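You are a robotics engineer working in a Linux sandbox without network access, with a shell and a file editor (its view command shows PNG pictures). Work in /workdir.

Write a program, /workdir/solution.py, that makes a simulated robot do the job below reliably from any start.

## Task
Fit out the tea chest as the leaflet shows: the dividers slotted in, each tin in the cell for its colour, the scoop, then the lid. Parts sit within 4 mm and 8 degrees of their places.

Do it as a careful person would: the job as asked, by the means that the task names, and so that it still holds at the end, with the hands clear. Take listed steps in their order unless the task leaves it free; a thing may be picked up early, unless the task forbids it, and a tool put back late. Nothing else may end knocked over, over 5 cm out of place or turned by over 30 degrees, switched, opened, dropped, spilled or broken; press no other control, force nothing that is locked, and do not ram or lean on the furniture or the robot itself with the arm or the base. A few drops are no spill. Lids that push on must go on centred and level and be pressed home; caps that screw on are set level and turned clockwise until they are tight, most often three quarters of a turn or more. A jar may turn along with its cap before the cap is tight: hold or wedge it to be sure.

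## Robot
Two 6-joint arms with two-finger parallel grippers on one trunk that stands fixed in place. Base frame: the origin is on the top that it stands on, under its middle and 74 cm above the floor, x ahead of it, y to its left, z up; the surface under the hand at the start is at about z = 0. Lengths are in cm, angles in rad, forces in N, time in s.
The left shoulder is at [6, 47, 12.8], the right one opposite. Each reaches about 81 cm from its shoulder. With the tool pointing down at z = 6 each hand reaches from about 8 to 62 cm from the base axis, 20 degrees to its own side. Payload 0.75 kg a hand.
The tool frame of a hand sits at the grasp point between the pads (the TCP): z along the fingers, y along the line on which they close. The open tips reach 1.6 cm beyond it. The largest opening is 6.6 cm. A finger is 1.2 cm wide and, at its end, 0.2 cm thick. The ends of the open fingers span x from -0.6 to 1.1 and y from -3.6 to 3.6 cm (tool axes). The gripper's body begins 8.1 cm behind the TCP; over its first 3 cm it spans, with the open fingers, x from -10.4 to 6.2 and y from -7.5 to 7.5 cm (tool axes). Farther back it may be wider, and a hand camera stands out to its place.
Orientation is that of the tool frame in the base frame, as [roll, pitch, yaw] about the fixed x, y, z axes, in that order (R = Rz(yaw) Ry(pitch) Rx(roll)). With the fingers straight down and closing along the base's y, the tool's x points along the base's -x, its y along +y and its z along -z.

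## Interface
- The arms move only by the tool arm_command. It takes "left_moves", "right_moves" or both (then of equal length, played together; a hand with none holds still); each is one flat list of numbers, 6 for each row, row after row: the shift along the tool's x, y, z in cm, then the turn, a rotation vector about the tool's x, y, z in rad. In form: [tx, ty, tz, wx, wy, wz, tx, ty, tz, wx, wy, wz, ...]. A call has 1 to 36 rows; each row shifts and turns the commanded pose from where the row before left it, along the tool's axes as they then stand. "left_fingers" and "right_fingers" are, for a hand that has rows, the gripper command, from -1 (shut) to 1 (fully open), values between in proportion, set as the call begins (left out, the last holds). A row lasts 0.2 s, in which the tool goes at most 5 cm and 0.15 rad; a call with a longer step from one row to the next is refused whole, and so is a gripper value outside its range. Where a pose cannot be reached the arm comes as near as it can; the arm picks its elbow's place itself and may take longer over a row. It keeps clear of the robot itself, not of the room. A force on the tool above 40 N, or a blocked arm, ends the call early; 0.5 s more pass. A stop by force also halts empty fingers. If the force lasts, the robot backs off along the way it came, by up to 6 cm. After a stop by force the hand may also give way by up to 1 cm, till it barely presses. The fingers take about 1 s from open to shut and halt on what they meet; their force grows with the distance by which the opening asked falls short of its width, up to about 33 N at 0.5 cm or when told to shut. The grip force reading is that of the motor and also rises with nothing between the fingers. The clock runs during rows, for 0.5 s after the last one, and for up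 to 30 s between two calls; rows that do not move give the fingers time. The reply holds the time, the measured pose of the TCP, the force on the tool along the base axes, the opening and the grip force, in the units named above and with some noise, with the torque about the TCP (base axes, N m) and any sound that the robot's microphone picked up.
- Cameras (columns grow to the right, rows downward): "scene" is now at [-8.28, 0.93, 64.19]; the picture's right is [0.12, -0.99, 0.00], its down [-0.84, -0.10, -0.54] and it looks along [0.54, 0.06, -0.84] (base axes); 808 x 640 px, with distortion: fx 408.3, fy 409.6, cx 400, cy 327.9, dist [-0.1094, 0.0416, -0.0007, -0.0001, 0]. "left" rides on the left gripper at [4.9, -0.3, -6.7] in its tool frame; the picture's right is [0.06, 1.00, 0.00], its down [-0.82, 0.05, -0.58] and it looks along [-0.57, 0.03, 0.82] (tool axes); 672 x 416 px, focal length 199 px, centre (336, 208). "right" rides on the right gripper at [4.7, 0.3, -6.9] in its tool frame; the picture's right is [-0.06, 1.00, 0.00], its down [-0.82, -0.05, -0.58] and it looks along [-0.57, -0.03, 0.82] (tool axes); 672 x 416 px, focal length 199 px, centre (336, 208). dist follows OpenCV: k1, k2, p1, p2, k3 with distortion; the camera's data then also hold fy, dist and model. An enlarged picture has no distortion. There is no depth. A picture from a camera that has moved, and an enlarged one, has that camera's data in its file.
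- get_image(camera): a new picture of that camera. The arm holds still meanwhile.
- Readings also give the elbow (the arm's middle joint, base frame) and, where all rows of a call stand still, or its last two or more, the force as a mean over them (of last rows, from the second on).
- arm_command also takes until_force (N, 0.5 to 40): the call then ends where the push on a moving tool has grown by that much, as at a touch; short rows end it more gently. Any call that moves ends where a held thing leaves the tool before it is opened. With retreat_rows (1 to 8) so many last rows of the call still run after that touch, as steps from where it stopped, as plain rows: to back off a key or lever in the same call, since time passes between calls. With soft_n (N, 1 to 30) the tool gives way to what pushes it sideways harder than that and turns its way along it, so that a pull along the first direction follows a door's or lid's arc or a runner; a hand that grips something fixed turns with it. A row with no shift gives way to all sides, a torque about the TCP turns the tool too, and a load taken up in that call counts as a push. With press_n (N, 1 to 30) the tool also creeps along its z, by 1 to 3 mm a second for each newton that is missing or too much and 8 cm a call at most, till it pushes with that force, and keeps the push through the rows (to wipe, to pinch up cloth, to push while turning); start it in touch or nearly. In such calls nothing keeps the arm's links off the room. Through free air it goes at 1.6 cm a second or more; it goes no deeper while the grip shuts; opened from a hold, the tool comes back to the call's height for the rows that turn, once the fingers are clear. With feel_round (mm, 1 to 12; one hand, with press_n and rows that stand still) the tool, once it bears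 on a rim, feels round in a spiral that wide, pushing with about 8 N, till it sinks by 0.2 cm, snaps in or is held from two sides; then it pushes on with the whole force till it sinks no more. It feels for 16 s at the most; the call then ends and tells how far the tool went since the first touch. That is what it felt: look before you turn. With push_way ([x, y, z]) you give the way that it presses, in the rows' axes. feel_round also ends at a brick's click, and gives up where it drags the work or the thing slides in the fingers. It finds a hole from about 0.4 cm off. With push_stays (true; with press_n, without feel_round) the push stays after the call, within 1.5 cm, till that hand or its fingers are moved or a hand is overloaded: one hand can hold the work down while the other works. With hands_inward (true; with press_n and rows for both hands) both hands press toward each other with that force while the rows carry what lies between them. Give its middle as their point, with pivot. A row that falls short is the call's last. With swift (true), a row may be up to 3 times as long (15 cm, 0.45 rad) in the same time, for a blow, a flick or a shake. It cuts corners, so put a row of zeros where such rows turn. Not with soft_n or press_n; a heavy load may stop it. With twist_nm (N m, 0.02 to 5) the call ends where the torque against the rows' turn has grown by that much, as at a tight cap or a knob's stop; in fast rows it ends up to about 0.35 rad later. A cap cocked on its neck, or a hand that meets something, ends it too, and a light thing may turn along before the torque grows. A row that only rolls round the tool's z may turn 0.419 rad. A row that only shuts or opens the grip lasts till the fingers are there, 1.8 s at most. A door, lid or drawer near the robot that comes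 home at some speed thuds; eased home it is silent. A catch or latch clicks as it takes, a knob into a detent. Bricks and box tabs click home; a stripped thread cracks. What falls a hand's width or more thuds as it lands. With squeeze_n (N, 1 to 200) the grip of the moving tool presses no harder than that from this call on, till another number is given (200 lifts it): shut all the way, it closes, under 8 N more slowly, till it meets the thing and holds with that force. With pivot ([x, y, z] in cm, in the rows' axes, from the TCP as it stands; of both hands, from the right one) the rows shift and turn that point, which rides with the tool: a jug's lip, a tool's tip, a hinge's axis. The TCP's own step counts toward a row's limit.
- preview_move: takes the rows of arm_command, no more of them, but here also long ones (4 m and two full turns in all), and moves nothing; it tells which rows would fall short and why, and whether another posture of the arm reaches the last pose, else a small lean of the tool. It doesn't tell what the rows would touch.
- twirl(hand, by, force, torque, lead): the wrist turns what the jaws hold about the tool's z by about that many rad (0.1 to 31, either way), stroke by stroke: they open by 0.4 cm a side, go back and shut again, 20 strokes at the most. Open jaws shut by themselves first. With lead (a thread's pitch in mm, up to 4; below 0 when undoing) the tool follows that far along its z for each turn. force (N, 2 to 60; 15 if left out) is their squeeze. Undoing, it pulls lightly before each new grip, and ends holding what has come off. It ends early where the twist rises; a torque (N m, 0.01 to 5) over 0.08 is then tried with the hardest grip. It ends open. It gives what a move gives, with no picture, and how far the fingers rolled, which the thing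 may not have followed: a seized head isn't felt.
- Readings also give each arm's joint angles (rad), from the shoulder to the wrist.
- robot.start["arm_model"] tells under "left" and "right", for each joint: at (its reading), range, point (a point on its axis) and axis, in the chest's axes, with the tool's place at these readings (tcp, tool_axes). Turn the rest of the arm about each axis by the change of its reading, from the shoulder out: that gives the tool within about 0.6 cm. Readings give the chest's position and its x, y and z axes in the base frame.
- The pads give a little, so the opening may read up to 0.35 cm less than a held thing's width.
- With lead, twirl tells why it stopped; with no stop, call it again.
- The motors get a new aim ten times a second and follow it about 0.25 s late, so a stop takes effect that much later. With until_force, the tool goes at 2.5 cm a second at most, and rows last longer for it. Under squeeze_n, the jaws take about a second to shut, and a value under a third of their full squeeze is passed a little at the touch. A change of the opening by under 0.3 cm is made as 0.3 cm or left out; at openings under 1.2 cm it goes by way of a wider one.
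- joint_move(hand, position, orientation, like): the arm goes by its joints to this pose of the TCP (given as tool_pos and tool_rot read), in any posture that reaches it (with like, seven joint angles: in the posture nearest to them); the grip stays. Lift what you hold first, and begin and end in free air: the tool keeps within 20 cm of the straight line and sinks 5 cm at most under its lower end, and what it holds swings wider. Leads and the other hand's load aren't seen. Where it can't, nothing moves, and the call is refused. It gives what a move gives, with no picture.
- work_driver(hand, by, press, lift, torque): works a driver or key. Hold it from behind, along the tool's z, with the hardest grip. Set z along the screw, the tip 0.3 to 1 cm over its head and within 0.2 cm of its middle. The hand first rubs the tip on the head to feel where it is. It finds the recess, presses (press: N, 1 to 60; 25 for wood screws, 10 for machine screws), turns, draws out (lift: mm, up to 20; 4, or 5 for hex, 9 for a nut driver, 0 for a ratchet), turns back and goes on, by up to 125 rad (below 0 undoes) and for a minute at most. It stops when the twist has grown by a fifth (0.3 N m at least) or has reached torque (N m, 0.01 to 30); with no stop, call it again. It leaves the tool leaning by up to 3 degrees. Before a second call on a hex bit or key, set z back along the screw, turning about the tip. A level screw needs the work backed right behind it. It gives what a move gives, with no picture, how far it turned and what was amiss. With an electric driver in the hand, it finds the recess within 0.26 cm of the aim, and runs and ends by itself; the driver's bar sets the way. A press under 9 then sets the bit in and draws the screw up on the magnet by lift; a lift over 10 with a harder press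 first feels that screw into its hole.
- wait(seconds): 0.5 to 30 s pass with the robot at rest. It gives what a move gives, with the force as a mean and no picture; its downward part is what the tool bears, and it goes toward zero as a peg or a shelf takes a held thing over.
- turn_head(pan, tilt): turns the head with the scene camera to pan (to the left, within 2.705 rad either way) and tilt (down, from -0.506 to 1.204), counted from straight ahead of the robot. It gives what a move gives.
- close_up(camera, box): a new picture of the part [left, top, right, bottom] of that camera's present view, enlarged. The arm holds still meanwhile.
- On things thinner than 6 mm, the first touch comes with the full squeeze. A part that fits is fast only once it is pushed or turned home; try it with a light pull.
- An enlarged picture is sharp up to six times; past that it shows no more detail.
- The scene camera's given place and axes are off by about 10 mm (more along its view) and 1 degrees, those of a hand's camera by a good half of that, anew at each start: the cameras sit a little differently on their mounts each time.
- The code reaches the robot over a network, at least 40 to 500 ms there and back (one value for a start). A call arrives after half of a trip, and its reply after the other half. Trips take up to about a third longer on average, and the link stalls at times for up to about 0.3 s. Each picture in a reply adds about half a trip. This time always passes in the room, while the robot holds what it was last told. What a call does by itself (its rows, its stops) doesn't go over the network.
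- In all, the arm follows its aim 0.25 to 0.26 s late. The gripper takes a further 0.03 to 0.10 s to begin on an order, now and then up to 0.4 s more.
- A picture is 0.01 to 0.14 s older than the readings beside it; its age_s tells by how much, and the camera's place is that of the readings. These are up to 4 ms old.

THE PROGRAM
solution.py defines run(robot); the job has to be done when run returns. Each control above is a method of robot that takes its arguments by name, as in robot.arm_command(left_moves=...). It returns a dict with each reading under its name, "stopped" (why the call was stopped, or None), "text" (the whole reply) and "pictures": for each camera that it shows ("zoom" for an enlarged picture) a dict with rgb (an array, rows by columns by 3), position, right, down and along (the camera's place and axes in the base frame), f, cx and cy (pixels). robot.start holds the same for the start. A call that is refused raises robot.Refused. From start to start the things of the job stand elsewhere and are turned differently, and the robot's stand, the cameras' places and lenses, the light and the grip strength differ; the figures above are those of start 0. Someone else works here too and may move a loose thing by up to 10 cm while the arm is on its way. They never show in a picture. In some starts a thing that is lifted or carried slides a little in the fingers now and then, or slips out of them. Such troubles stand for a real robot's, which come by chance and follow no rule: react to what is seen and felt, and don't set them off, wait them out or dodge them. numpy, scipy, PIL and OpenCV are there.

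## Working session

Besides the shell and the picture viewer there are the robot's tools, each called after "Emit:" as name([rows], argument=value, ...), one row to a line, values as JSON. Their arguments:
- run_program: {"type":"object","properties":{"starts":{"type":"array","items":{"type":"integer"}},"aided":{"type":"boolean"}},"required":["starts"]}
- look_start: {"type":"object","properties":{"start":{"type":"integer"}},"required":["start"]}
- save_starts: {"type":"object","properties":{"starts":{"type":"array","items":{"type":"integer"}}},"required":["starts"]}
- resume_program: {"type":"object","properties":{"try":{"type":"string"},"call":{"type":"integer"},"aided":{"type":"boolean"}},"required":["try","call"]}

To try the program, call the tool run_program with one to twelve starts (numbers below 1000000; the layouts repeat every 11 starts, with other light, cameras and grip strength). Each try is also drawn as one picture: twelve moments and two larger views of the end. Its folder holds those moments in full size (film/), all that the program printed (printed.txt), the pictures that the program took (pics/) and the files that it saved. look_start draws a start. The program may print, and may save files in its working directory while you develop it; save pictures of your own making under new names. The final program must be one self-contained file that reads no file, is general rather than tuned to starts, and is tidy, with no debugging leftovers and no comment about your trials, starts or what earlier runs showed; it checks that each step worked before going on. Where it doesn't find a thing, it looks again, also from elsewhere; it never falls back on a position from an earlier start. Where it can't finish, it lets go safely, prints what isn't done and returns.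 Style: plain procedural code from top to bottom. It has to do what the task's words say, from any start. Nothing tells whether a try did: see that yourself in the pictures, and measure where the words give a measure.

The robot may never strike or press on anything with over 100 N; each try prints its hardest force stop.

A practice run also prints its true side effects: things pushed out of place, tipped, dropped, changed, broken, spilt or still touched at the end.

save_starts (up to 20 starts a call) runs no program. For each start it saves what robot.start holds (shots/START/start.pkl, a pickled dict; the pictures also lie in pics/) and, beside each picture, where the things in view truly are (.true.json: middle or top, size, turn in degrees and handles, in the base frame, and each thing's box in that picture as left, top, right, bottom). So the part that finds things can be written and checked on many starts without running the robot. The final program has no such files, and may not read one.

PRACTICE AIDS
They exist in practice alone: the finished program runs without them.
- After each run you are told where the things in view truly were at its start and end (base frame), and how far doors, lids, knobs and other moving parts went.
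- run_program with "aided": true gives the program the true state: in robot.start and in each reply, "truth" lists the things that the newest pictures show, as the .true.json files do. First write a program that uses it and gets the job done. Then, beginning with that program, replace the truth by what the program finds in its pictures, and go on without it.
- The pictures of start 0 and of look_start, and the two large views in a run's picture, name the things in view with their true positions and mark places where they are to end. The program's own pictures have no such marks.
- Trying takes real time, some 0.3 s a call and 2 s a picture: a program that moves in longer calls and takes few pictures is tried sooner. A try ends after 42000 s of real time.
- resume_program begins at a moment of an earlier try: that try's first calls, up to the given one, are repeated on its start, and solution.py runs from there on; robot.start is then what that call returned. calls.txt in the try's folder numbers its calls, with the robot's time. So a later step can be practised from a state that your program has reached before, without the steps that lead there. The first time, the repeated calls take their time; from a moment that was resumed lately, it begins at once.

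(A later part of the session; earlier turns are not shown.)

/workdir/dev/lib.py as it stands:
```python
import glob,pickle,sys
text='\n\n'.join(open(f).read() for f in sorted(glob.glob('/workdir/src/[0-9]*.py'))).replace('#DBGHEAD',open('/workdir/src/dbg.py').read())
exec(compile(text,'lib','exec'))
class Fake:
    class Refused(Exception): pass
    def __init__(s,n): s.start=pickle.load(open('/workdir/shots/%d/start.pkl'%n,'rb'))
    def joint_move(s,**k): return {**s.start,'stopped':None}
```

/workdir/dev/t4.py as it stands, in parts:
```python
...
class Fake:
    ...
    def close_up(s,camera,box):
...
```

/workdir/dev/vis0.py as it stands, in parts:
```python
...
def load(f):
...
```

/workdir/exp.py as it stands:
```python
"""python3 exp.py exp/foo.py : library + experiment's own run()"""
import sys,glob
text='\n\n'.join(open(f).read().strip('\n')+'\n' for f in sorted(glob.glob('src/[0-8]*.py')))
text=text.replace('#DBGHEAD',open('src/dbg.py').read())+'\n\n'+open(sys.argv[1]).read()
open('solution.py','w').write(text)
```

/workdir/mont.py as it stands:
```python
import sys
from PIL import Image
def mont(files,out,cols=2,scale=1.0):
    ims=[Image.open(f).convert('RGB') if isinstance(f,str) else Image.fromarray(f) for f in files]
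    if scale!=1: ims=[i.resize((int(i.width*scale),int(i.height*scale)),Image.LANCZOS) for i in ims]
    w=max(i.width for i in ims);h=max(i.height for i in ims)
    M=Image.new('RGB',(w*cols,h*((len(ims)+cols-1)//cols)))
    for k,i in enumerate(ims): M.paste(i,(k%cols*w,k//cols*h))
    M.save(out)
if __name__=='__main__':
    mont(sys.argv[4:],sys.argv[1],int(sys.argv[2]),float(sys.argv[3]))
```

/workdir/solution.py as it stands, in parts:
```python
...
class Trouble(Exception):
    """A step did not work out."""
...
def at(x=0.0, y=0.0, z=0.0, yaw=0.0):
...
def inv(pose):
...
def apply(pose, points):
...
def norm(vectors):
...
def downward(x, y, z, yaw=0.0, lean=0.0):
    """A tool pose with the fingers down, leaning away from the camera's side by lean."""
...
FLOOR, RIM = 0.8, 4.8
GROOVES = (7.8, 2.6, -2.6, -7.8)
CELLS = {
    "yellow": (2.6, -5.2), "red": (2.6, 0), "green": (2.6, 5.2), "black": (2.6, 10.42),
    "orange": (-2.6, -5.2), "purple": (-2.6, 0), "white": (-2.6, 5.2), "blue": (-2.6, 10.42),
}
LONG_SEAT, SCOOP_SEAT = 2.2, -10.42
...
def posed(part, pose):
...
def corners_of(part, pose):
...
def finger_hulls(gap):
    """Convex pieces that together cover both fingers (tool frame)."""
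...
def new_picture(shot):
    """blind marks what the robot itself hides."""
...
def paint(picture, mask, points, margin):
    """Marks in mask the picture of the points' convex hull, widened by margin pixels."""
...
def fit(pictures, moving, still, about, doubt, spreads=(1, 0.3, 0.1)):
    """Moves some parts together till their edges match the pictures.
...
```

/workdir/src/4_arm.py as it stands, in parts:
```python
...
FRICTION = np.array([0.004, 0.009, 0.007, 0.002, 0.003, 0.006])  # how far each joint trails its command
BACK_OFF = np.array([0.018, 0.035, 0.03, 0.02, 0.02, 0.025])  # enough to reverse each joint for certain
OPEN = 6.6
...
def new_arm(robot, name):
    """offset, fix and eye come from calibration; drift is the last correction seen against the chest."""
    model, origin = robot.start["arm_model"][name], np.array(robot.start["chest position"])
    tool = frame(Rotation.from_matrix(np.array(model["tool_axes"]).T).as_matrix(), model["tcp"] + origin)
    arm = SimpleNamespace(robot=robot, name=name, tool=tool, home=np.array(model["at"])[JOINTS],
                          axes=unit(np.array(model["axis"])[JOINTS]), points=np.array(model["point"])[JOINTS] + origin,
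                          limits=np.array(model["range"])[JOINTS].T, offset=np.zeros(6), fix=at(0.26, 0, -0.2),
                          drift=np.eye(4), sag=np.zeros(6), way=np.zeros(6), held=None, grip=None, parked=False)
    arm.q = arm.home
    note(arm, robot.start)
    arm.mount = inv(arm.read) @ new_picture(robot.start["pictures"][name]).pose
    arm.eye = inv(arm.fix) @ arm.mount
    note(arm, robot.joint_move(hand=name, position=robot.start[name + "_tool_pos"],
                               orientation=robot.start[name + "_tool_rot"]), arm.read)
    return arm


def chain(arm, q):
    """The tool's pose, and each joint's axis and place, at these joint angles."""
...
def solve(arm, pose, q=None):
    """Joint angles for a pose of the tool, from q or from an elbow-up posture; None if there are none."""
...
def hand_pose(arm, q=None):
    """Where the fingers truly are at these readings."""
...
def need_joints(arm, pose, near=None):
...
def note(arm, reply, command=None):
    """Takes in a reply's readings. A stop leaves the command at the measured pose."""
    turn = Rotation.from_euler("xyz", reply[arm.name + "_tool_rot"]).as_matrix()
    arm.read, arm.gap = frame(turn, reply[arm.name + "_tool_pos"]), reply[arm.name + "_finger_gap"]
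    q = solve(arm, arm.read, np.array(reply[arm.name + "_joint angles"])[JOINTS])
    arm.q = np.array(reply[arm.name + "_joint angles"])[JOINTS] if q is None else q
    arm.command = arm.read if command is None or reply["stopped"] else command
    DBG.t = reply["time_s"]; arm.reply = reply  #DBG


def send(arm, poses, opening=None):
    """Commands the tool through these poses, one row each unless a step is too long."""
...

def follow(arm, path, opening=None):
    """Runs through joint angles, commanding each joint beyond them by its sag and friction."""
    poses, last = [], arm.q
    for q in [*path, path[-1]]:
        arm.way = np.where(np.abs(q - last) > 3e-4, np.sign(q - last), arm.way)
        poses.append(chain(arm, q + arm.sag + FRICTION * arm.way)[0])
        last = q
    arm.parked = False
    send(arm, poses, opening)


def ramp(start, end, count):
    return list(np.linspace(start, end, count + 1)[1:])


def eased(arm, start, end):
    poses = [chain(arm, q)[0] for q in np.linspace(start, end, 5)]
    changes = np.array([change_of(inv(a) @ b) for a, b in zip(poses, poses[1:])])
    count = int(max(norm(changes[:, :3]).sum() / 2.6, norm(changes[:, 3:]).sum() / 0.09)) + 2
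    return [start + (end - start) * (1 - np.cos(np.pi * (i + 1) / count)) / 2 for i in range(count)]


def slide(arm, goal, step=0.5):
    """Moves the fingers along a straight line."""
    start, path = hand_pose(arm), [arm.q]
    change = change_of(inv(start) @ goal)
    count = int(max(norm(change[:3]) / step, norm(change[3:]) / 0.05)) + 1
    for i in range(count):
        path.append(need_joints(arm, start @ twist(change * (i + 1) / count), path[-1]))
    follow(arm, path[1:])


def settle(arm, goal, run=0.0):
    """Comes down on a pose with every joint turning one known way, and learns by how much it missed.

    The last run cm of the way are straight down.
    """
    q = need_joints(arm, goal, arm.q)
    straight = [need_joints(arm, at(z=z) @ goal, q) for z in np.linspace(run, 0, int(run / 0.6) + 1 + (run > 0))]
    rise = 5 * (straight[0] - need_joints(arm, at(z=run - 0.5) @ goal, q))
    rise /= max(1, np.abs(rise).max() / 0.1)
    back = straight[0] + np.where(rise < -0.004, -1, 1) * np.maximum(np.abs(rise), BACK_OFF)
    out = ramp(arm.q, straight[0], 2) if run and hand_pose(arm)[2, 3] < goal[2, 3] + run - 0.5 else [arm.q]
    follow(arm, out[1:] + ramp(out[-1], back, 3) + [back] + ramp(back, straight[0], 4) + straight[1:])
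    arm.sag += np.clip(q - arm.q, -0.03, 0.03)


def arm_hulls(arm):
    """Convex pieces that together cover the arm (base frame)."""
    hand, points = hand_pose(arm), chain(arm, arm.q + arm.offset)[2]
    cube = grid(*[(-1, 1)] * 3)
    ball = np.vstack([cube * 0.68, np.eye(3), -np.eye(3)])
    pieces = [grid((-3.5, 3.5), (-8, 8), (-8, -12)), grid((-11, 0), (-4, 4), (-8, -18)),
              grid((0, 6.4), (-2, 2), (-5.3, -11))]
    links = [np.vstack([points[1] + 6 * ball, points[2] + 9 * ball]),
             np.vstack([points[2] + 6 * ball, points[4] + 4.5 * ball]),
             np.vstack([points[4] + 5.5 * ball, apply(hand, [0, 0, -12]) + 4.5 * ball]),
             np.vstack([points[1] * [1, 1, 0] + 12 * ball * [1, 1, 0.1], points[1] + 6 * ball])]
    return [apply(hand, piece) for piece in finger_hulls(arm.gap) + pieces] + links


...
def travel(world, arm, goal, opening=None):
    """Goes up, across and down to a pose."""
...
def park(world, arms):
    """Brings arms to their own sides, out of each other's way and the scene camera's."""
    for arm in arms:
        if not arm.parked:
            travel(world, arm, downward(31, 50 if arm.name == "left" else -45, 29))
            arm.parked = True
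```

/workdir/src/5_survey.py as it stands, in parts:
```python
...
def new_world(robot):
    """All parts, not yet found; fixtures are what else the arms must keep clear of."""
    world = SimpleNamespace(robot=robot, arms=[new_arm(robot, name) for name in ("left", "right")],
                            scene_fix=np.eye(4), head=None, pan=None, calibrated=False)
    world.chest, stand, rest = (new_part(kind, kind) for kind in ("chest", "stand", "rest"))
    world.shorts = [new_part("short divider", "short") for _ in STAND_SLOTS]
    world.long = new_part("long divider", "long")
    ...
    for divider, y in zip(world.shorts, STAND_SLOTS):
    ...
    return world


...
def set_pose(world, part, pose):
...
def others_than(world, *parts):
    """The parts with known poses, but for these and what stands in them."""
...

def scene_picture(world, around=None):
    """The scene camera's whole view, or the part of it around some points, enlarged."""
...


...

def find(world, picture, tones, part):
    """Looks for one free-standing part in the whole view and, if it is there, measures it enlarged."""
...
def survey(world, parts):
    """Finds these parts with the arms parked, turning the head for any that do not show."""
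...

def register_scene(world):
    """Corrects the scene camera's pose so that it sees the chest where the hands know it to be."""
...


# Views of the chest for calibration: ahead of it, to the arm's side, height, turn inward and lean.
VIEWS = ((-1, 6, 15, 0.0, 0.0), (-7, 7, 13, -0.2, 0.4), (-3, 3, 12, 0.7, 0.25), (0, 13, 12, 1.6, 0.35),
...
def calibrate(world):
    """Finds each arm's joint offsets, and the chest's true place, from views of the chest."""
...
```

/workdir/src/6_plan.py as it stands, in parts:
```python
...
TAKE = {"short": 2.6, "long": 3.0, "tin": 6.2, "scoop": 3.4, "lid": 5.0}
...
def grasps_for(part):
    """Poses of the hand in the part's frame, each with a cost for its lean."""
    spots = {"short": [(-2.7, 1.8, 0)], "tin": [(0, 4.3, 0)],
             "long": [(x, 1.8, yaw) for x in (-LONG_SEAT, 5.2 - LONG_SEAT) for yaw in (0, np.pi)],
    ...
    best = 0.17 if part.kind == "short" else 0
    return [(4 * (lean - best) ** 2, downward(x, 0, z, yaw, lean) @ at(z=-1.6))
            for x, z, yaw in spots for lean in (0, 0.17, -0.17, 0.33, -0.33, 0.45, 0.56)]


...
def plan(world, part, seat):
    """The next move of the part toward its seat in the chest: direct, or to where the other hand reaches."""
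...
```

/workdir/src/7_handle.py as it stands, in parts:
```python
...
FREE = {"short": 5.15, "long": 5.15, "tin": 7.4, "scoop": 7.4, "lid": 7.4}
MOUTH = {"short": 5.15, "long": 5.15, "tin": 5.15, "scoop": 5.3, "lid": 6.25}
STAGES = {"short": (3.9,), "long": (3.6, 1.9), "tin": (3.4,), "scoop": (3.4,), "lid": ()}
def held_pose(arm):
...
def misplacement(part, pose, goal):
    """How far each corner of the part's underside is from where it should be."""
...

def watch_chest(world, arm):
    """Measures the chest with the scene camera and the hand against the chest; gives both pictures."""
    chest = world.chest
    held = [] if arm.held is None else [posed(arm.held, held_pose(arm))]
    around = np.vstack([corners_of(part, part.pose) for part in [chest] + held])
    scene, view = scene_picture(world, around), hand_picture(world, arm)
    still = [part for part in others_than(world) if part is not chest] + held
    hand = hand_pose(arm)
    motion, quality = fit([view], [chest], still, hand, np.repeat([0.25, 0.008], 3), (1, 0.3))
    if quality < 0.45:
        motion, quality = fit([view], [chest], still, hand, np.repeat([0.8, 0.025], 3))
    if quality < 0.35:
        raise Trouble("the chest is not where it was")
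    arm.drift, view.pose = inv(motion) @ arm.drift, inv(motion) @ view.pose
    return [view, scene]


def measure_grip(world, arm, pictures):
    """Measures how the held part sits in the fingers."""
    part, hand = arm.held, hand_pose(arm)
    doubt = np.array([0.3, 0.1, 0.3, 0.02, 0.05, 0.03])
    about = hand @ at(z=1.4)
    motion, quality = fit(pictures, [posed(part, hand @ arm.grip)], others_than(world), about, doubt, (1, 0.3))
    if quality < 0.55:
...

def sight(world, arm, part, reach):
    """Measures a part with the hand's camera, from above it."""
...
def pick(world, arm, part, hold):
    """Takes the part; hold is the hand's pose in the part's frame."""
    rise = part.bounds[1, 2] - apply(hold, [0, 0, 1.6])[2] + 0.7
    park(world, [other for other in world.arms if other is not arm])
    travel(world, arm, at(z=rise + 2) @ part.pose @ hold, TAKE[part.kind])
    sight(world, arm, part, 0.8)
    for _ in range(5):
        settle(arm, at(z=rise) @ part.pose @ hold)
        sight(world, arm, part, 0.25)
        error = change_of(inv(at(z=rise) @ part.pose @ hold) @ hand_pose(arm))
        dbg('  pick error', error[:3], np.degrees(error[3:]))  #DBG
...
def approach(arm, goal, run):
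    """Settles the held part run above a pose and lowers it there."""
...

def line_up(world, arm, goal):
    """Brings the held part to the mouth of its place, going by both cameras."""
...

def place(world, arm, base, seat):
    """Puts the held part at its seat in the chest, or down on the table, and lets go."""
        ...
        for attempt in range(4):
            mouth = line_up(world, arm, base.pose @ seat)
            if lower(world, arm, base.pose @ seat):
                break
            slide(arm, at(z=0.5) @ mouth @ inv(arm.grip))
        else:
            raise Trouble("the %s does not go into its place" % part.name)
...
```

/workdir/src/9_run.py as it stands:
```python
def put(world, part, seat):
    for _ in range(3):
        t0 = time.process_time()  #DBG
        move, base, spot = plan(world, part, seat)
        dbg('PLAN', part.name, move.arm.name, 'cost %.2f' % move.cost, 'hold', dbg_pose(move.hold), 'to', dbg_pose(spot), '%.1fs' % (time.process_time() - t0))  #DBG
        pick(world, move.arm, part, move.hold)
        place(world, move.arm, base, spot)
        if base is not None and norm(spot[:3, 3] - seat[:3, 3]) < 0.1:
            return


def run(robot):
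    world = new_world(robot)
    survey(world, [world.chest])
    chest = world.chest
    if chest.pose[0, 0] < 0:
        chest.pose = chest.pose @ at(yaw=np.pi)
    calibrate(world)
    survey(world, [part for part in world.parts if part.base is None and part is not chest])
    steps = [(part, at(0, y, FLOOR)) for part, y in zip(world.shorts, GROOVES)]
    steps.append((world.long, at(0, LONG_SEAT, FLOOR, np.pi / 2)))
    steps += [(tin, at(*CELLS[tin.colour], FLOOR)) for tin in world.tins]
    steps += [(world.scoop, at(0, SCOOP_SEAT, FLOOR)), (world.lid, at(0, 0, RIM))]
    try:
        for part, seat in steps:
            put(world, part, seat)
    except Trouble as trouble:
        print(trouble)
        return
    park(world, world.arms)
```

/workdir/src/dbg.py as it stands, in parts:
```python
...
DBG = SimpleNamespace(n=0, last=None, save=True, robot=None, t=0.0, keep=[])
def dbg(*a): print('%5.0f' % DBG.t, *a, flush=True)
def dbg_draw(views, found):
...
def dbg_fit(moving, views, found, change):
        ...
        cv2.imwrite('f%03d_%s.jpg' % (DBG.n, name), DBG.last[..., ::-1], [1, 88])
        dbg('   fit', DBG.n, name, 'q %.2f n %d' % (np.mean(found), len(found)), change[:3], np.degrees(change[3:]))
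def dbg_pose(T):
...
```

```bash
cd /workdir
python3 - <<'E'
import re
p='src/4_arm.py'; s=open(p).read()
s=s.replace('''    arm.q = arm.home
    note(arm, robot.start)
''','''    note(arm, robot.start)
    arm.aim = arm.q
''')
a=s.index('def follow('); b=s.index('def ramp(')
s=s[:a]+'''def lead(arm, q):
    """The command that brings the joints to q: beyond it by their sag, and by friction the way they turn."""
    arm.way = np.clip(arm.way + (q - arm.aim) / 0.0015, -1, 1)
    arm.aim, arm.parked = q, False
    return q + arm.sag + FRICTION * arm.way


def follow(arm, path, opening=None):
    """Runs through joint angles, a row each."""
    send(arm, [chain(arm, lead(arm, q))[0] for q in [*path, path[-1]]], opening)


def glide(arm, q):
    """Goes a short way through free air by the joints, which ends more exactly than rows do."""
    command = lead(arm, q)
    pose = chain(arm, command)[0]
    reply = arm.robot.joint_move(hand=arm.name, position=pose[:3, 3].tolist(), like=np.insert(command, 2, 0).tolist(),
                                 orientation=Rotation.from_matrix(pose[:3, :3]).as_euler("xyz").tolist())
    note(arm, reply, pose)
    if reply["stopped"]:
        raise Trouble(reply["stopped"])


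'''+s[b:]
a=s.index('def ramp('); b=s.index('def eased(')
s=s[:a]+s[b:]
s=s.replace('''    start, path = hand_pose(arm), [arm.q]
''','''    start, path = hand_pose(arm, arm.aim), [arm.aim]
''')
a=s.index('    straight = [need_joints'); b=s.index('def arm_hulls')
s=s[:a]+'''    above = need_joints(arm, at(z=run) @ goal, q)
    rise = 4 * (above - need_joints(arm, at(z=run - 0.5) @ goal, q))
    rise /= max(1, np.abs(rise).max() / 0.08)
    if hand_pose(arm)[2, 3] < goal[2, 3] + run - 0.5:
        glide(arm, need_joints(arm, at(z=goal[2, 3] + run - hand_pose(arm)[2, 3]) @ hand_pose(arm), q))
    glide(arm, above + np.where(rise < -0.004, -1, 1) * np.maximum(np.abs(rise), BACK_OFF))
    for stop in (above, q) if run else (q,):
        glide(arm, stop)
    arm.sag += np.clip(q - arm.q, -0.03, 0.03)


'''+s[b:]
s=s.replace('''    arm.command = arm.read if command is None or reply["stopped"] else command
''','''    arm.command = command
    if command is None or reply["stopped"]:
        arm.command, arm.aim, arm.way = arm.read, arm.q, np.zeros(6)
''').replace('''    note(arm, robot.start)
    arm.aim = arm.q
''','''    note(arm, robot.start)
''')
s=s.replace('''    """Brings arms to their own sides, out of each other's way and the scene camera's."""
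    for arm in arms:
        if not arm.parked:
            travel(world, arm, downward(31, 50 if arm.name == "left" else -45, 29))
            arm.parked = True''','''    """Brings arms to their own sides, out of the way and with their cameras toward the chest."""
    for arm in arms:
        if not arm.parked:
            side = np.sign(arm.points[1][1])
            travel(world, arm, downward(31, 2.5 + 47.5 * side, 29, -1.5 * side), OPEN if arm.held is None else None)
            arm.parked, arm.registered = True, False''')
s=s.replace("held=None, grip=None, parked=False)","held=None, grip=None,\n                          parked=False, registered=False)")
open(p,'w').write(s)

p='src/5_survey.py'; s=open(p).read()
a=s.index('def scene_picture('); b=s.index('def find(')
s=s[:a]+'''def enlarged(world, camera, pose, around):
    """The view of a camera that stands at pose, or the part of it around some points."""
    lens = world.lenses[camera]
    size = np.array(lens["rgb"].shape[1::-1])
    low, high = np.zeros(2), size
    if around is not None:
        matrix = np.array([[lens["f"], 0, lens["cx"]], [0, lens.get("fy", lens["f"]), lens["cy"]], [0, 0, 1]])
        pixels = cv2.projectPoints(apply(inv(pose), around), np.zeros(3), np.zeros(3), matrix,
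                                   np.array(lens.get("dist", np.zeros(5)), float))[0][:, 0]
        half = np.minimum(np.maximum(np.ptp(pixels, axis=0) / 2 + 0.03 * lens["f"], size / 10), size / 2)
        middle = np.clip((pixels.min(0) + pixels.max(0)) / 2, half, size - half)
        low, high = middle - half, middle + half
    return new_picture(world.robot.close_up(camera=camera, box=[int(v) for v in (*low, *high)])["pictures"]["zoom"])


def scene_picture(world, around=None):
    picture = enlarged(world, "scene", world.head @ world.scene_fix, around)
    world.head, picture.pose = picture.pose, picture.pose @ world.scene_fix
    for hull in sum([arm_hulls(arm) for arm in world.arms], []):
        paint(picture, picture.blind, hull, 0.3 * picture.focal / 60)
    return picture


def hand_picture(world, arm, around=None):
    """A hand camera's view: whole, or enlarged around some points that the other arm may be working at."""
    if around is None:
        picture, hulls = new_picture(world.robot.get_image(camera=arm.name)["pictures"][arm.name]), []
    else:
        picture, hulls = enlarged(world, arm.name, hand_pose(arm) @ arm.eye, around), arm_hulls(other_arm(world, arm))
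    q = solve(arm, picture.pose @ inv(arm.mount), arm.q)
    arm.q = arm.q if q is None else q
    picture.pose = hand_pose(arm) @ arm.eye
    for hull in hulls + [apply(hand_pose(arm), hull) for hull in finger_hulls(arm.gap)]:
        paint(picture, picture.blind, hull, 2 + picture.focal / 300)
    return picture


def other_arm(world, arm):
    return world.arms[arm is world.arms[0]]


'''+s[b:]
s=s.replace("scene_fix=np.eye(4), head=None, pan=None, calibrated=False)","lenses=robot.start[\"pictures\"], head=np.eye(4), scene_fix=np.eye(4), pan=None,\n                            calibrated=False)")
a=s.index('def register_scene('); b=s.index('# Views of the chest')
s=s[:a]+'''def registration(world, picture, spreads):
    """The correction to a far camera's pose that makes it see the chest where the hands know it to be."""
    chest = world.chest
    motion, quality = fit([picture], [chest], [part for part in others_than(world) if part is not chest],
                          chest.pose, np.array([1.5, 1.5, 1.5, 0.015, 0.015, 0.02]), spreads)
    if quality < 0.35:
        raise Trouble("a camera does not see the chest clearly")
    return inv(motion)


def register_scene(world):
    for spreads in ((1, 1, 0.3, 0.1), (0.1,)):
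        zoom = scene_picture(world, corners_of(world.chest, world.chest.pose))
        world.scene_fix = inv(world.head) @ registration(world, zoom, spreads) @ zoom.pose


def register_parked(world, arm):
    """Readies a parked hand's camera to watch the chest from the side."""
    if not arm.registered:
        zoom = hand_picture(world, arm, corners_of(world.chest, world.chest.pose))
        arm.drift, arm.registered = registration(world, zoom, (1, 1, 0.3, 0.1)) @ arm.drift, True


'''+s[b:]
open(p,'w').write(s)

p='src/7_handle.py'; s=open(p).read()
a=s.index('def watch_chest('); b=s.index('def measure_grip(')
s=s[:a]+'''def watch_chest(world, arm):
    """Measures the chest with the two far cameras and the hand against the chest; gives all three pictures."""
    chest = world.chest
    held = [] if arm.held is None else [posed(arm.held, held_pose(arm))]
    around = np.vstack([corners_of(part, part.pose) for part in [chest] + held])
    far = [scene_picture(world, around), hand_picture(world, other_arm(world, arm), around)]
    still = [part for part in others_than(world) if part is not chest] + held
    motion, quality = fit(far, [chest], still, chest.pose, np.array([0.15, 0.15, 0, 0, 0, 0.006]), (1, 0.3))
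    if quality < 0.4:
        raise Trouble("the chest is not where it was")
    set_pose(world, chest, motion @ chest.pose)
    view = hand_picture(world, arm)
    hand = hand_pose(arm)
    motion, quality = fit([view], [chest], still, hand, np.repeat([0.25, 0.008], 3), (1, 0.3))
    if quality < 0.45:
        motion, quality = fit([view], [chest], still, hand, np.repeat([0.8, 0.025], 3))
    if quality < 0.35:
        raise Trouble("the chest is not where it was")
    arm.drift, view.pose = inv(motion) @ arm.drift, inv(motion) @ view.pose
    return [view] + far


'''+s[b:]
s=s.replace('''    park(world, [other for other in world.arms if other is not arm])
    travel(world, arm, at(z=rise + 2) @ part.pose @ hold, TAKE[part.kind])
''','''    park(world, [other_arm(world, arm)])
    travel(world, arm, at(z=rise + 2) @ part.pose @ hold, TAKE[part.kind])
    register_parked(world, other_arm(world, arm))
''')
s=s.replace('''    for _ in range(5):
        settle(arm, at(z=rise) @ part.pose @ hold)
        sight(world, arm, part, 0.25)
''','''    for _ in range(5):
        settle(arm, at(z=rise) @ part.pose @ hold)
        sight(world, arm, part, 0.25)
''')
a=s.index('def line_up('); b=s.index('def place(')
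s=s[:a]+'''def line_up(world, arm, seat):
    """Brings the held part to the mouth of its seat, going by the cameras."""
    part = arm.held
    mouth = at(z=MOUTH[part.kind] - seat[2, 3]) @ seat
    run = FREE[part.kind] - MOUTH[part.kind]
    measure_grip(world, arm, watch_chest(world, arm))
    approach(arm, world.chest.pose @ at(z=run + 0.5) @ mouth, 0)
    for attempt in range(4):
        measure_grip(world, arm, watch_chest(world, arm))
        error = misplacement(part, held_pose(arm), world.chest.pose @ mouth)
        dbg('  seen error', error[[0, -1]].ravel(), 'grip', dbg_pose(arm.grip))  #DBG
        if attempt and norm(error[:, :2]).max() < 0.06 + 0.02 * attempt and np.ptp(error[:, 2]) < 0.2 + 3 * (part.kind == "tin"):
            break
        for again in range(4):
            error = approach(arm, world.chest.pose @ mouth, run)
            dbg('  read error', error[[0, -1]].ravel())  #DBG
            if norm(error[:, :2]).max() < 0.05 + 0.015 * again:
                break
    return mouth


def lower(world, arm, seat):
    """Lowers the held part into its seat by stages; False if it catches on the way."""
    part = arm.held
    for height in (*STAGES[part.kind], seat[2, 3] - 0.1):
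        stage = at(z=height - seat[2, 3]) @ seat
        slide(arm, at(z=height - held_pose(arm)[2, 3]) @ hand_pose(arm, arm.aim), 0.3)
        felt = misplacement(part, held_pose(arm), world.chest.pose @ stage)
        measure_grip(world, arm, watch_chest(world, arm))
        error = misplacement(part, held_pose(arm), world.chest.pose @ stage)
        dbg('  stage %.1f' % height, 'felt', felt[[0, -1]].ravel(), 'seen', error[[0, -1]].ravel(), 'force', arm.reply[arm.name + '_wrist_force'])  #DBG
        if error[:, 2].max() > 0.45:
            return False
    return True


'''+s[b:]
s=s.replace('''            mouth = line_up(world, arm, base.pose @ seat)
            if lower(world, arm, base.pose @ seat):
                break
            slide(arm, at(z=0.5) @ mouth @ inv(arm.grip))
''','''            mouth = line_up(world, arm, seat)
            if lower(world, arm, seat):
                break
            slide(arm, at(z=mouth[2, 3] + 0.8 - held_pose(arm)[2, 3]) @ hand_pose(arm))
''')
open(p,'w').write(s)

p='src/6_plan.py'; s=open(p).read()
s=s.replace('''    spots = {"short": [(-2.7, 1.8, 0)], "tin"''','''    spots = {"short": [(-0.95, 1.8, 0), (-2.7, 1.8, 0)], "tin"''')
s=s.replace('''    return [(4 * (lean - best) ** 2, downward''','''    return [(4 * (lean - best) ** 2 + 0.3 * abs(x) * (part.kind == "short"), downward''')
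open(p,'w').write(s)

open('src/9_run.py','w').write('''def put(world, part, seat):
    for _ in range(3):
        t0 = time.process_time()  #DBG
        move, base, spot = plan(world, part, seat)
        dbg('PLAN', part.name, move.arm.name, 'cost %.2f' % move.cost, 'hold', dbg_pose(move.hold), 'to', dbg_pose(spot), '%.1fs' % (time.process_time() - t0))  #DBG
        pick(world, move.arm, part, move.hold)
        place(world, move.arm, base, spot)
        if base is not None and norm(spot[:3, 3] - seat[:3, 3]) < 0.1:
            return


def prepare(robot):
    world = new_world(robot)
    survey(world, [world.chest])
    chest = world.chest
    if chest.pose[0, 0] < 0:
        chest.pose = chest.pose @ at(yaw=np.pi)
    calibrate(world)
    survey(world, [part for part in world.parts if part.base is None and part is not chest])
    return world


def run(robot):
    world, first = dbg_resume(robot)  #DBG
    world = world or prepare(robot)
    steps = [(part, at(0, y, FLOOR)) for part, y in zip(world.shorts, GROOVES)]
    steps.append((world.long, at(0, LONG_SEAT, FLOOR, np.pi / 2)))
    steps += [(tin, at(*CELLS[tin.colour], FLOOR)) for tin in world.tins]
    steps += [(world.scoop, at(0, SCOOP_SEAT, FLOOR)), (world.lid, at(0, 0, RIM))]
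    try:
        for k, (part, seat) in list(enumerate(steps))[first:]:
            dbg_save(world, k)  #DBG
            put(world, part, seat)
    except Trouble as trouble:
        print(trouble)
        return
    park(world, world.arms)
''')
open('src/dbg.py','a').write('''def dbg_save(world, k):
    robot = world.robot; t = robot.wait(seconds=0.5)['time_s']
    for o in [world] + world.arms: o.robot = None
    pickle.dump((world, k, t), open('state%02d.pkl' % k, 'wb'))
    for o in [world] + world.arms: o.robot = robot
def dbg_resume(robot):
    if robot.start['time_s'] < 1: return None, 0
    world, k, t = pickle.load(open('/workdir/resume.pkl', 'rb'))
    for o in [world] + world.arms: o.robot = robot
    return world, k
''')
s=open('src/dbg.py').read()
s=s.replace("        dbg('   fit', DBG.n","        dbg('   fit', DBG.n").replace("def dbg(*a): print('%5.0f' % DBG.t, *a, flush=True)","DBG.log = open('log.txt', 'w')\ndef dbg(*a): print('%5.0f' % DBG.t, *a, file=DBG.log, flush=True)")
open('src/dbg.py','w').write(s)
open('res.py','w').write('''import sys,pickle,shutil,glob
d=glob.glob('runs/%s*'%sys.argv[1])[0]; f=d+'/state%02d.pkl'%int(sys.argv[2])
shutil.copy(f,'resume.pkl'); t=pickle.load(open(f,'rb'))[2]
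print(d,[l for l in open(d+'/calls.txt') if 'wait' in l and abs(float(l.split()[1])-t)<0.4])
''')
E
python3 build.py
```

```text
1363 lines
```

Emit:
run_program(starts=[2], aided=true)

```text
start 2: the program ran to its end; ended at 279 s after 219 calls; force stops 0; side effects: tc short1 is still touched; picture: runs/014_start2/film.png
truly, at the start (base frame, cm): short divider middle [43.9, -23.0, 2.9], turned 2.0 degrees; short divider middle [44.1, -27.4, 2.9], turned 2.0 degrees; short divider middle [44.3, -31.8, 2.9], turned 2.0 degrees; short divider middle [44.4, -36.2, 2.9], turned 2.0 degrees; long divider middle [40.7, 3.4, 2.9], turned -91.0 degrees; black tea tin middle [29.8, 28.9, 3.1], turned 162.0 degrees; green tea tin middle [9.2, 24.1, 3.1], turned 23.0 degrees; red tea tin middle [56.7, 31.1, 3.1], turned 34.0 degrees; yellow tea tin middle [30.0, 20.2, 3.1], turned -144.0 degrees; blue tea tin middle [16.3, 3.0, 3.1], turned -38.0 degrees; white tea tin middle [16.2, 14.8, 3.1], turned -43.0 degrees; purple tea tin middle [42.4, 27.9, 3.1], turned -16.0 degrees; orange tea tin middle [53.5, 41.2, 3.1], turned -69.0 degrees; tea scoop middle [43.9, -13.9, 1.0], turned -83.0 degrees; chest lid middle [24.1, -37.7, 2.7], turned 120.0 degrees; tea chest middle [30.5, 0.0, 3.0], turned -90.0 degrees
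truly, at the end (base frame, cm): short divider middle [30.2, 7.4, 2.7], turned 1.0 degrees; short divider middle [31.1, 1.8, 6.3], turned 2.0 degrees; short divider middle [44.1, -32.3, 2.9], turned 2.0 degrees; short divider middle [44.3, -36.7, 2.9], turned 2.0 degrees; long divider middle [40.7, 3.4, 2.9], turned -91.0 degrees; black tea tin middle [29.8, 28.9, 3.1], turned 162.0 degrees; green tea tin middle [9.2, 24.1, 3.1], turned 23.0 degrees; red tea tin middle [56.7, 31.1, 3.1], turned 34.0 degrees; yellow tea tin middle [30.0, 20.2, 3.1], turned -144.0 degrees; blue tea tin middle [16.3, 3.0, 3.1], turned -38.0 degrees; white tea tin middle [16.2, 14.8, 3.1], turned -43.0 degrees; purple tea tin middle [42.4, 27.9, 3.1], turned -16.0 degrees; orange tea tin middle [53.5, 41.2, 3.1], turned -69.0 degrees; tea scoop middle [43.9, -13.9, 1.0], turned -83.0 degrees; chest lid middle [24.1, -37.7, 2.7], turned 120.0 degrees; tea chest middle [30.4, -0.5, 3.0], turned -89.0 degrees
the chest is not where it was
```

```bash
cd /workdir && sed -n '/PLAN/,$p' runs/014_start2/log.txt | cut -c1-150 | grep -v "fit.*\(stand\)" | head -130
```

```text
   59 PLAN short divider right cost 1.49 hold (-1.65 0.00 3.24 | 180.0 25.8 180.0) to (0.00 7.80 0.80 | 0.0 0.0 0.0) 0.4s
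   92    fit 53 chest q 0.88 n 528 [ 0.24 -0.26  0.76] [-0.86  0.68 -0.02]
   96   pick error [ 0.71 -0.22  0.56] [ 0.66  1.08 -0.26]
   99   pick error [-0.05  0.    0.02] [-0.22  0.03  0.23]
  101   down error [-0.12 -0.2   0.09] [ 0.36 -0.09  0.36]
  102   gap 0.3 force 32.9 grip (0.06 0.21 3.53 | -179.7 -26.0 179.7)
  109    fit 57 chest q 0.71 n 729 [0.02 0.01 0.  ] [ 0.    0.   -0.02]
  109    fit 58 chest q 0.87 n 329 [ 0.08 -0.04 -0.01] [0.25 0.08 0.07]
  109    fit 59 short_divider q 0.87 n 144 [-0.01  0.09 -0.06] [ 0.62 -0.76 -0.15]
  114    fit 60 chest q 0.75 n 675 [0. 0. 0.] [ 0.    0.   -0.01]
  114    fit 61 chest q 0.88 n 332 [-0.01  0.02  0.03] [-0.03  0.   -0.01]
  114    fit 62 short_divider q 0.89 n 154 [-0.01 -0.1   0.06] [0.88 0.79 1.27]
  114   seen error [ 0.05 -0.03  0.13  0.06 -0.39  0.02] grip (0.05 -0.06 3.53 | 178.6 -26.0 -178.4)
  118   read error [ 0.03 -0.08  0.01  0.03 -0.08  0.02]
  120   read error [-0.03  0.05 -0.04 -0.03  0.03 -0.03]
  120    fit 63 chest q 0.77 n 657 [ 0.   -0.01  0.  ] [0. 0. 0.]
  120    fit 64 chest q 0.87 n 330 [ 0.01 -0.02 -0.01] [ 0.03 -0.04 -0.  ]
  120    fit 65 short_divider q 0.89 n 151 [ 0.   -0.01  0.02] [0.18 0.   0.13]
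  120   seen error [ 0.05  0.02 -0.12  0.06 -0.05 -0.13] grip (0.05 -0.08 3.54 | 178.4 -26.0 -178.2)
  124    fit 66 chest q 0.77 n 628 [-0.01 -0.01  0.  ] [ 0.    0.   -0.02]
  124    fit 67 chest q 0.79 n 317 [-0.01  0.01 -0.05] [-0.16  0.02 -0.02]
  124    fit 68 short_divider q 0.85 n 157 [-0.01 -0.01 -0.07] [ 0.29 -3.35 -0.15]
  124   stage 3.9 felt [0.01 0.05 0.33 0.01 0.01 0.35] seen [ 0.09  0.05  0.12  0.07 -0.03  0.77] force [-1.5, 1.2, 3.5]
  129    fit 69 chest q 0.74 n 660 [-0.03 -0.06  0.  ] [0.   0.   0.26]
  129    fit 70 chest q 0.88 n 342 [0.02 0.01 0.02] [ 0.11 -0.01 -0.01]
  129    fit 71 short_divider q 0.86 n 161 [0.01 0.01 0.04] [-0.07 -0.43  0.19]
  133    fit 72 chest q 0.75 n 780 [ 0. -0.  0.] [0.   0.   0.05]
  133    fit 73 chest q 0.89 n 318 [-0.02  0.    0.02] [0.04 0.05 0.02]
  133    fit 74 short_divider q 0.87 n 155 [0.01 0.01 0.01] [-0.04  1.14 -0.18]
  133   seen error [-0.08 -0.09 -0.12 -0.08 -0.07 -0.35] grip (-0.03 -0.08 3.51 | 178.3 -23.4 -178.3)
  138   read error [0.06 0.02 0.78 0.06 0.02 0.81]
  140   read error [-0.04  0.01 -0.07 -0.04  0.   -0.04]
  140    fit 75 chest q 0.72 n 743 [-0.  0.  0.] [0.   0.   0.01]
  140    fit 76 chest q 0.88 n 325 [0.01 0.02 0.01] [0.03 0.   0.02]
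  140    fit 77 short_divider q 0.84 n 157 [-0.01 -0.    0.01] [-0.04  0.08 -0.02]
  140   seen error [-0.    0.03 -0.09 -0.    0.01 -0.08] grip (-0.03 -0.08 3.52 | 178.4 -23.4 -178.3)
  144    fit 78 chest q 0.76 n 668 [ 0. -0.  0.] [ 0.    0.   -0.02]
  144    fit 79 chest q 0.81 n 291 [-0.04 -0.04 -0.02] [-0.09  0.08 -0.07]
  144    fit 80 short_divider q 0.86 n 137 [-0.02  0.01 -0.05] [0.14 0.24 0.1 ]
  144   stage 3.9 felt [-0.09 -0.1  -0.76 -0.09 -0.01 -0.81] seen [-0.09 -0.06 -0.72 -0.09 -0.03 -0.81] force [2.4, 5.4, 0.7]
  150    fit 81 chest q 0.73 n 477 [-0.    0.02  0.  ] [0.   0.   0.01]
  150    fit 82 chest q 0.74 n 328 [ 0.03  0.   -0.01] [0.01 0.08 0.02]
  150    fit 83 short_divider q 0.85 n 106 [ 0.05  0.01 -0.03] [ 0.66 -0.12 -0.5 ]
  150   stage 0.7 felt [-0.11 -0.06  0.59 -0.11 -0.01  0.54] seen [-0.17 -0.11  0.6  -0.17 -0.03  0.56] force [0.9, 3.5, 1.2]
  155    fit 84 chest q 0.74 n 770 [-0.05 -0.25  0.  ] [0.   0.   0.54]
  155    fit 85 chest q 0.90 n 331 [0.02 0.04 0.01] [ 0.06 -0.14  0.05]
  155    fit 86 short_divider q 0.85 n 157 [-0.03 -0.02  0.07] [-0.66  0.06  0.45]
  160    fit 87 chest q 0.78 n 793 [-0.   -0.01  0.  ] [ 0.  0. -0.]
  160    fit 88 chest q 0.88 n 325 [-0.03 -0.03  0.  ] [-0.04 -0.02  0.01]
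  160    fit 89 short_divider q 0.87 n 162 [-0.03 -0.01 -0.02] [-0.14  0.1   0.14]
  160   seen error [ 0.   -0.05  0.37  0.   -0.06  0.33] grip (-0.05 -0.09 3.49 | 178.3 -23.7 -178.2)
  165   read error [ 0.   -0.   -0.    0.   -0.   -0.04]
  165    fit 90 chest q 0.76 n 770 [ 0.   -0.01  0.  ] [0.   0.   0.01]
  165    fit 91 chest q 0.89 n 321 [0.02 0.02 0.01] [-0.    0.   -0.01]
  165    fit 92 short_divider q 0.88 n 161 [0.01 0.01 0.02] [-0.05 -0.04 -0.12]
  165   seen error [ 0.07 -0.02 -0.06  0.07 -0.04 -0.08] grip (-0.04 -0.08 3.51 | 178.4 -23.7 -178.3)
  169    fit 93 chest q 0.78 n 708 [-0.  0.  0.] [ 0.    0.   -0.02]
  169    fit 94 chest q 0.82 n 303 [ 0.   -0.03 -0.02] [-0.11  0.03 -0.02]
  169    fit 95 short_divider q 0.85 n 154 [ 0.   -0.   -0.08] [ 0.19 -5.4   0.03]
  169   stage 3.9 felt [-0.08 -0.07  0.08 -0.08 -0.04  0.12] seen [ 0.11 -0.03 -0.27  0.06 -0.06  0.77] force [-3.1, -5.7, 3.0]
  174    fit 96 chest q 0.76 n 735 [-0.03 -0.13  0.  ] [0.   0.   0.41]
  174    fit 97 chest q 0.88 n 329 [-0.    0.03  0.02] [ 0.13 -0.04 -0.  ]
  174    fit 98 short_divider q 0.80 n 167 [0.02 0.   0.05] [-0.1  -0.36 -0.14]
  178    fit 99 chest q 0.77 n 882 [ 0.   -0.01  0.  ] [0.   0.   0.02]
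  178    fit 100 chest q 0.86 n 338 [-0.01 -0.02 -0.03] [-0.09  0.05 -0.1 ]
  178    fit 101 short_divider q 0.82 n 164 [ 0.02  0.01 -0.03] [ 0.11  0.91 -0.32]
  178   seen error [-0.08 -0.11 -0.15 -0.09 -0.07 -0.3 ] grip (-0.17 -0.08 3.44 | 178.4 -18.8 -178.7)
  184   read error [0.08 0.07 0.77 0.08 0.05 0.75]
  185   read error [-0.04 -0.02 -0.03 -0.04 -0.02  0.03]
  185    fit 102 chest q 0.78 n 880 [ 0. -0.  0.] [ 0.  0. -0.]
  185    fit 103 chest q 0.87 n 317 [-0.01  0.01  0.03] [0.04 0.04 0.06]
  185    fit 104 short_divider q 0.87 n 166 [-0.04 -0.01  0.02] [-0.09  0.01  0.15]
  185   seen error [ 0.02  0.03 -0.06  0.02  0.02  0.  ] grip (-0.20 -0.08 3.46 | 178.5 -18.8 -178.6)
  190    fit 105 chest q 0.81 n 836 [0. 0. 0.] [ 0.  0. -0.]
  190    fit 106 chest q 0.83 n 338 [ 0.02 -0.01 -0.02] [ 0.04  0.13 -0.05]
  190    fit 107 short_divider q 0.90 n 153 [ 0.01  0.02 -0.03] [ 0.03  0.01 -0.19]
  190   stage 3.9 felt [-0.08 -0.02 -0.01 -0.08 -0.01 -0.02] seen [-0.08  0.    0.   -0.08  0.02  0.01] force [-0.1, 1.1, 0.6]
  196    fit 108 chest q 0.80 n 624 [-0.   -0.02  0.  ] [0.   0.   0.02]
  196    fit 109 chest q 0.72 n 336 [-0.06  0.05 -0.  ] [ 0.01 -0.04  0.14]
  196    fit 110 short_divider q 0.88 n 77 [0.04 0.02 0.02] [ 0.3  -0.14 -0.33]
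  196   stage 0.7 felt [0.   0.03 0.14 0.   0.07 0.15] seen [-0.07 -0.02  0.11 -0.07  0.06  0.13] force [-0.4, 1.4, 3.4]
  202    fit 111 chest q 0.75 n 854 [0.   0.02 0.  ] [ 0.    0.   -0.03]
  202    fit 112 chest q 0.81 n 326 [ 0.05 -0.05  0.01] [-0.04  0.04 -0.13]
  202    fit 113 short_divider q 0.86 n 131 [-0.06  0.04  0.02] [-0.6   0.14  0.3 ]
  202 PLACED short divider q 0.86 [-0.06  0.01  0.03 -0.06  0.06  0.  ]
  202 PLAN short divider right cost 0.45 hold (-1.22 0.00 3.38 | 180.0 9.7 180.0) to (0.00 2.60 0.80 | 0.0 0.0 0.0) 0.3s
  214   pick error [-0.14  0.02 -0.24] [-0.02 -0.29 -0.26]
  217   pick error [-0.04  0.04  0.02] [0.02 0.16 0.13]
  219   down error [-0.   -0.01  0.15] [-0.08  0.18 -0.05]
  220   gap 0.3 force 32.8 grip (-0.61 0.04 3.38 | 180.0 -9.7 179.9)
  227    fit 117 chest q 0.72 n 1186 [0.   0.01 0.  ] [0.   0.   0.03]
  227    fit 118 chest q 0.87 n 309 [ 0.04 -0.02 -0.05] [0.1  0.16 0.12]
  227    fit 119 short_divider q 0.41 n 159 [-0.32 -0.02 -0.01] [ 0.06 -0.78  0.59]
  227    fit 120 short_divider q 0.72 n 148 [-0.45 -0.08 -0.78] [0.27 0.53 0.83]
  232    fit 121 chest q 0.69 n 1095 [-0.  0.  0.] [0.   0.   0.02]
  232    fit 122 chest q 0.90 n 369 [0.04 0.01 0.01] [-0.01 -0.07 -0.04]
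  232    fit 123 short_divider q 0.75 n 151 [ 0.05 -0.02 -0.05] [ 0.45  1.09 -0.53]
  232   seen error [-0.17  0.    0.52 -0.18  0.07  0.27] grip (-0.98 -0.12 2.58 | 179.2 -11.3 -179.6)
  238   read error [-0.12  0.22  0.21 -0.12  0.18  0.24]
  240   read error [ 0.04 -0.06 -0.06  0.04 -0.04 -0.1 ]
  241   read error [ 0.15 -0.14 -0.17  0.15 -0.13 -0.16]
  243   read error [ 0.13 -0.13 -0.15  0.13 -0.11 -0.14]
  243    fit 124 chest q 0.69 n 1100 [ 0.   -0.01  0.  ] [0.   0.   0.01]
  243    fit 125 chest q 0.88 n 356 [-0.03 -0.    0.01] [ 0.01  0.03 -0.02]
  243    fit 126 short_divider q 0.68 n 137 [ 0.1  -0.02 -0.04] [ 0.35  7.98 -0.22]
  243   seen error [-0.09 -0.17  0.45 -0.2  -0.14 -1.04] grip (-0.70 -0.14 2.66 | 178.8 -19.3 -179.7)
  248   read error [-0.24  0.2   0.24 -0.24  0.18  0.21]
  250   read error [-0.08  0.05  0.03 -0.08  0.05  0.04]
  252   read error [ 0.12 -0.12 -0.11  0.12 -0.14 -0.13]
  254   read error [-0.03 -0.02 -0.08 -0.04  0.01 -0.1 ]
  254    fit 127 chest q 0.64 n 1004 [-0.   -0.01  0.  ] [ 0.    0.   -0.07]
  254    fit 128 chest q 0.75 n 407 [ 0.   -0.08 -0.03] [-0.1  -0.16  0.  ]
  254    fit 129 short_divider q 0.74 n 138 [ 0.68 -0.01 -0.41] [-0.36  6.95  0.68]
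  254   seen error [-0.94  0.05  0.61 -1.02  0.   -0.74] grip (0.13 -0.14 2.33 | 179.2 -26.2 -179.2)
  259   read error [-0.04  0.1   0.24 -0.04  0.09  0.3 ]
  260   read error [-0.04  0.04  0.02 -0.04  0.06 -0.  ]
  262   read error [ 0.13 -0.05 -0.09  0.13 -0.07 -0.11]
  264   read error [ 0.05 -0.08 -0.12  0.05 -0.12 -0.11]
  264    fit 130 chest q 0.50 n 917 [ 0.16 -0.04  0.  ] [0.   0.   0.38]
  264    fit 131 chest q 0.88 n 282 [ 0.1   0.09 -0.03] [0.33 0.21 0.47]
  264    fit 132 short_divider q 0.77 n 141 [-0.15 -0.01  0.09] [-0.29 -3.62  0.45]
  264   seen error [ 0.27 -0.09 -0.44  0.25 -0.17  0.29] grip (-0.08 -0.15 2.43 | 179.5 -22.6 -178.9)
  269   read error [0.02 0.07 0.13 0.02 0.08 0.2 ]
  271   read error [-0.36  0.16  0.39 -0.37  0.27  0.36]
  273   read error [ 0.02 -0.03 -0.31  0.02 -0.05 -0.27]
  274    fit 133 chest q 0.45 n 945 [-0.03  0.01  0.  ] [0.   0.   0.25]
  274    fit 134 chest q 0.93 n 203 [ 0.02  0.03 -0.01] [ 0.1  -0.02  0.11]
  274    fit 135 short_divider q 0.62 n 146 [-0.16  0.04 -0.21] [ -0.63 -10.25  -0.23]
  274   stage 3.9 felt [0.02 0.03 0.3  0.02 0.   0.33] seen [ 0.38 -0.03 -0.47  0.2  -0.01  1.44] force [-0.7, -0.1, 3.7]
  279    fit 136 chest q 0.28 n 162 [ 0.2  -0.28  0.  ] [ 0.    0.   -0.11]
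```

```bash
cd /workdir && python3 - <<'E'
from mont import mont
import glob,cv2
d='runs/014_start2/'
for i in (65,120): print(cv2.imread(glob.glob(d+'f%03d*'%i)[0]).shape)
mont([glob.glob(d+'f%03d*'%i)[0] for i in (65,68,119,120)],'/tmp/m.png',1,0.9)
E
```

```text
(416, 1344, 3)
(641, 2152, 3)
```

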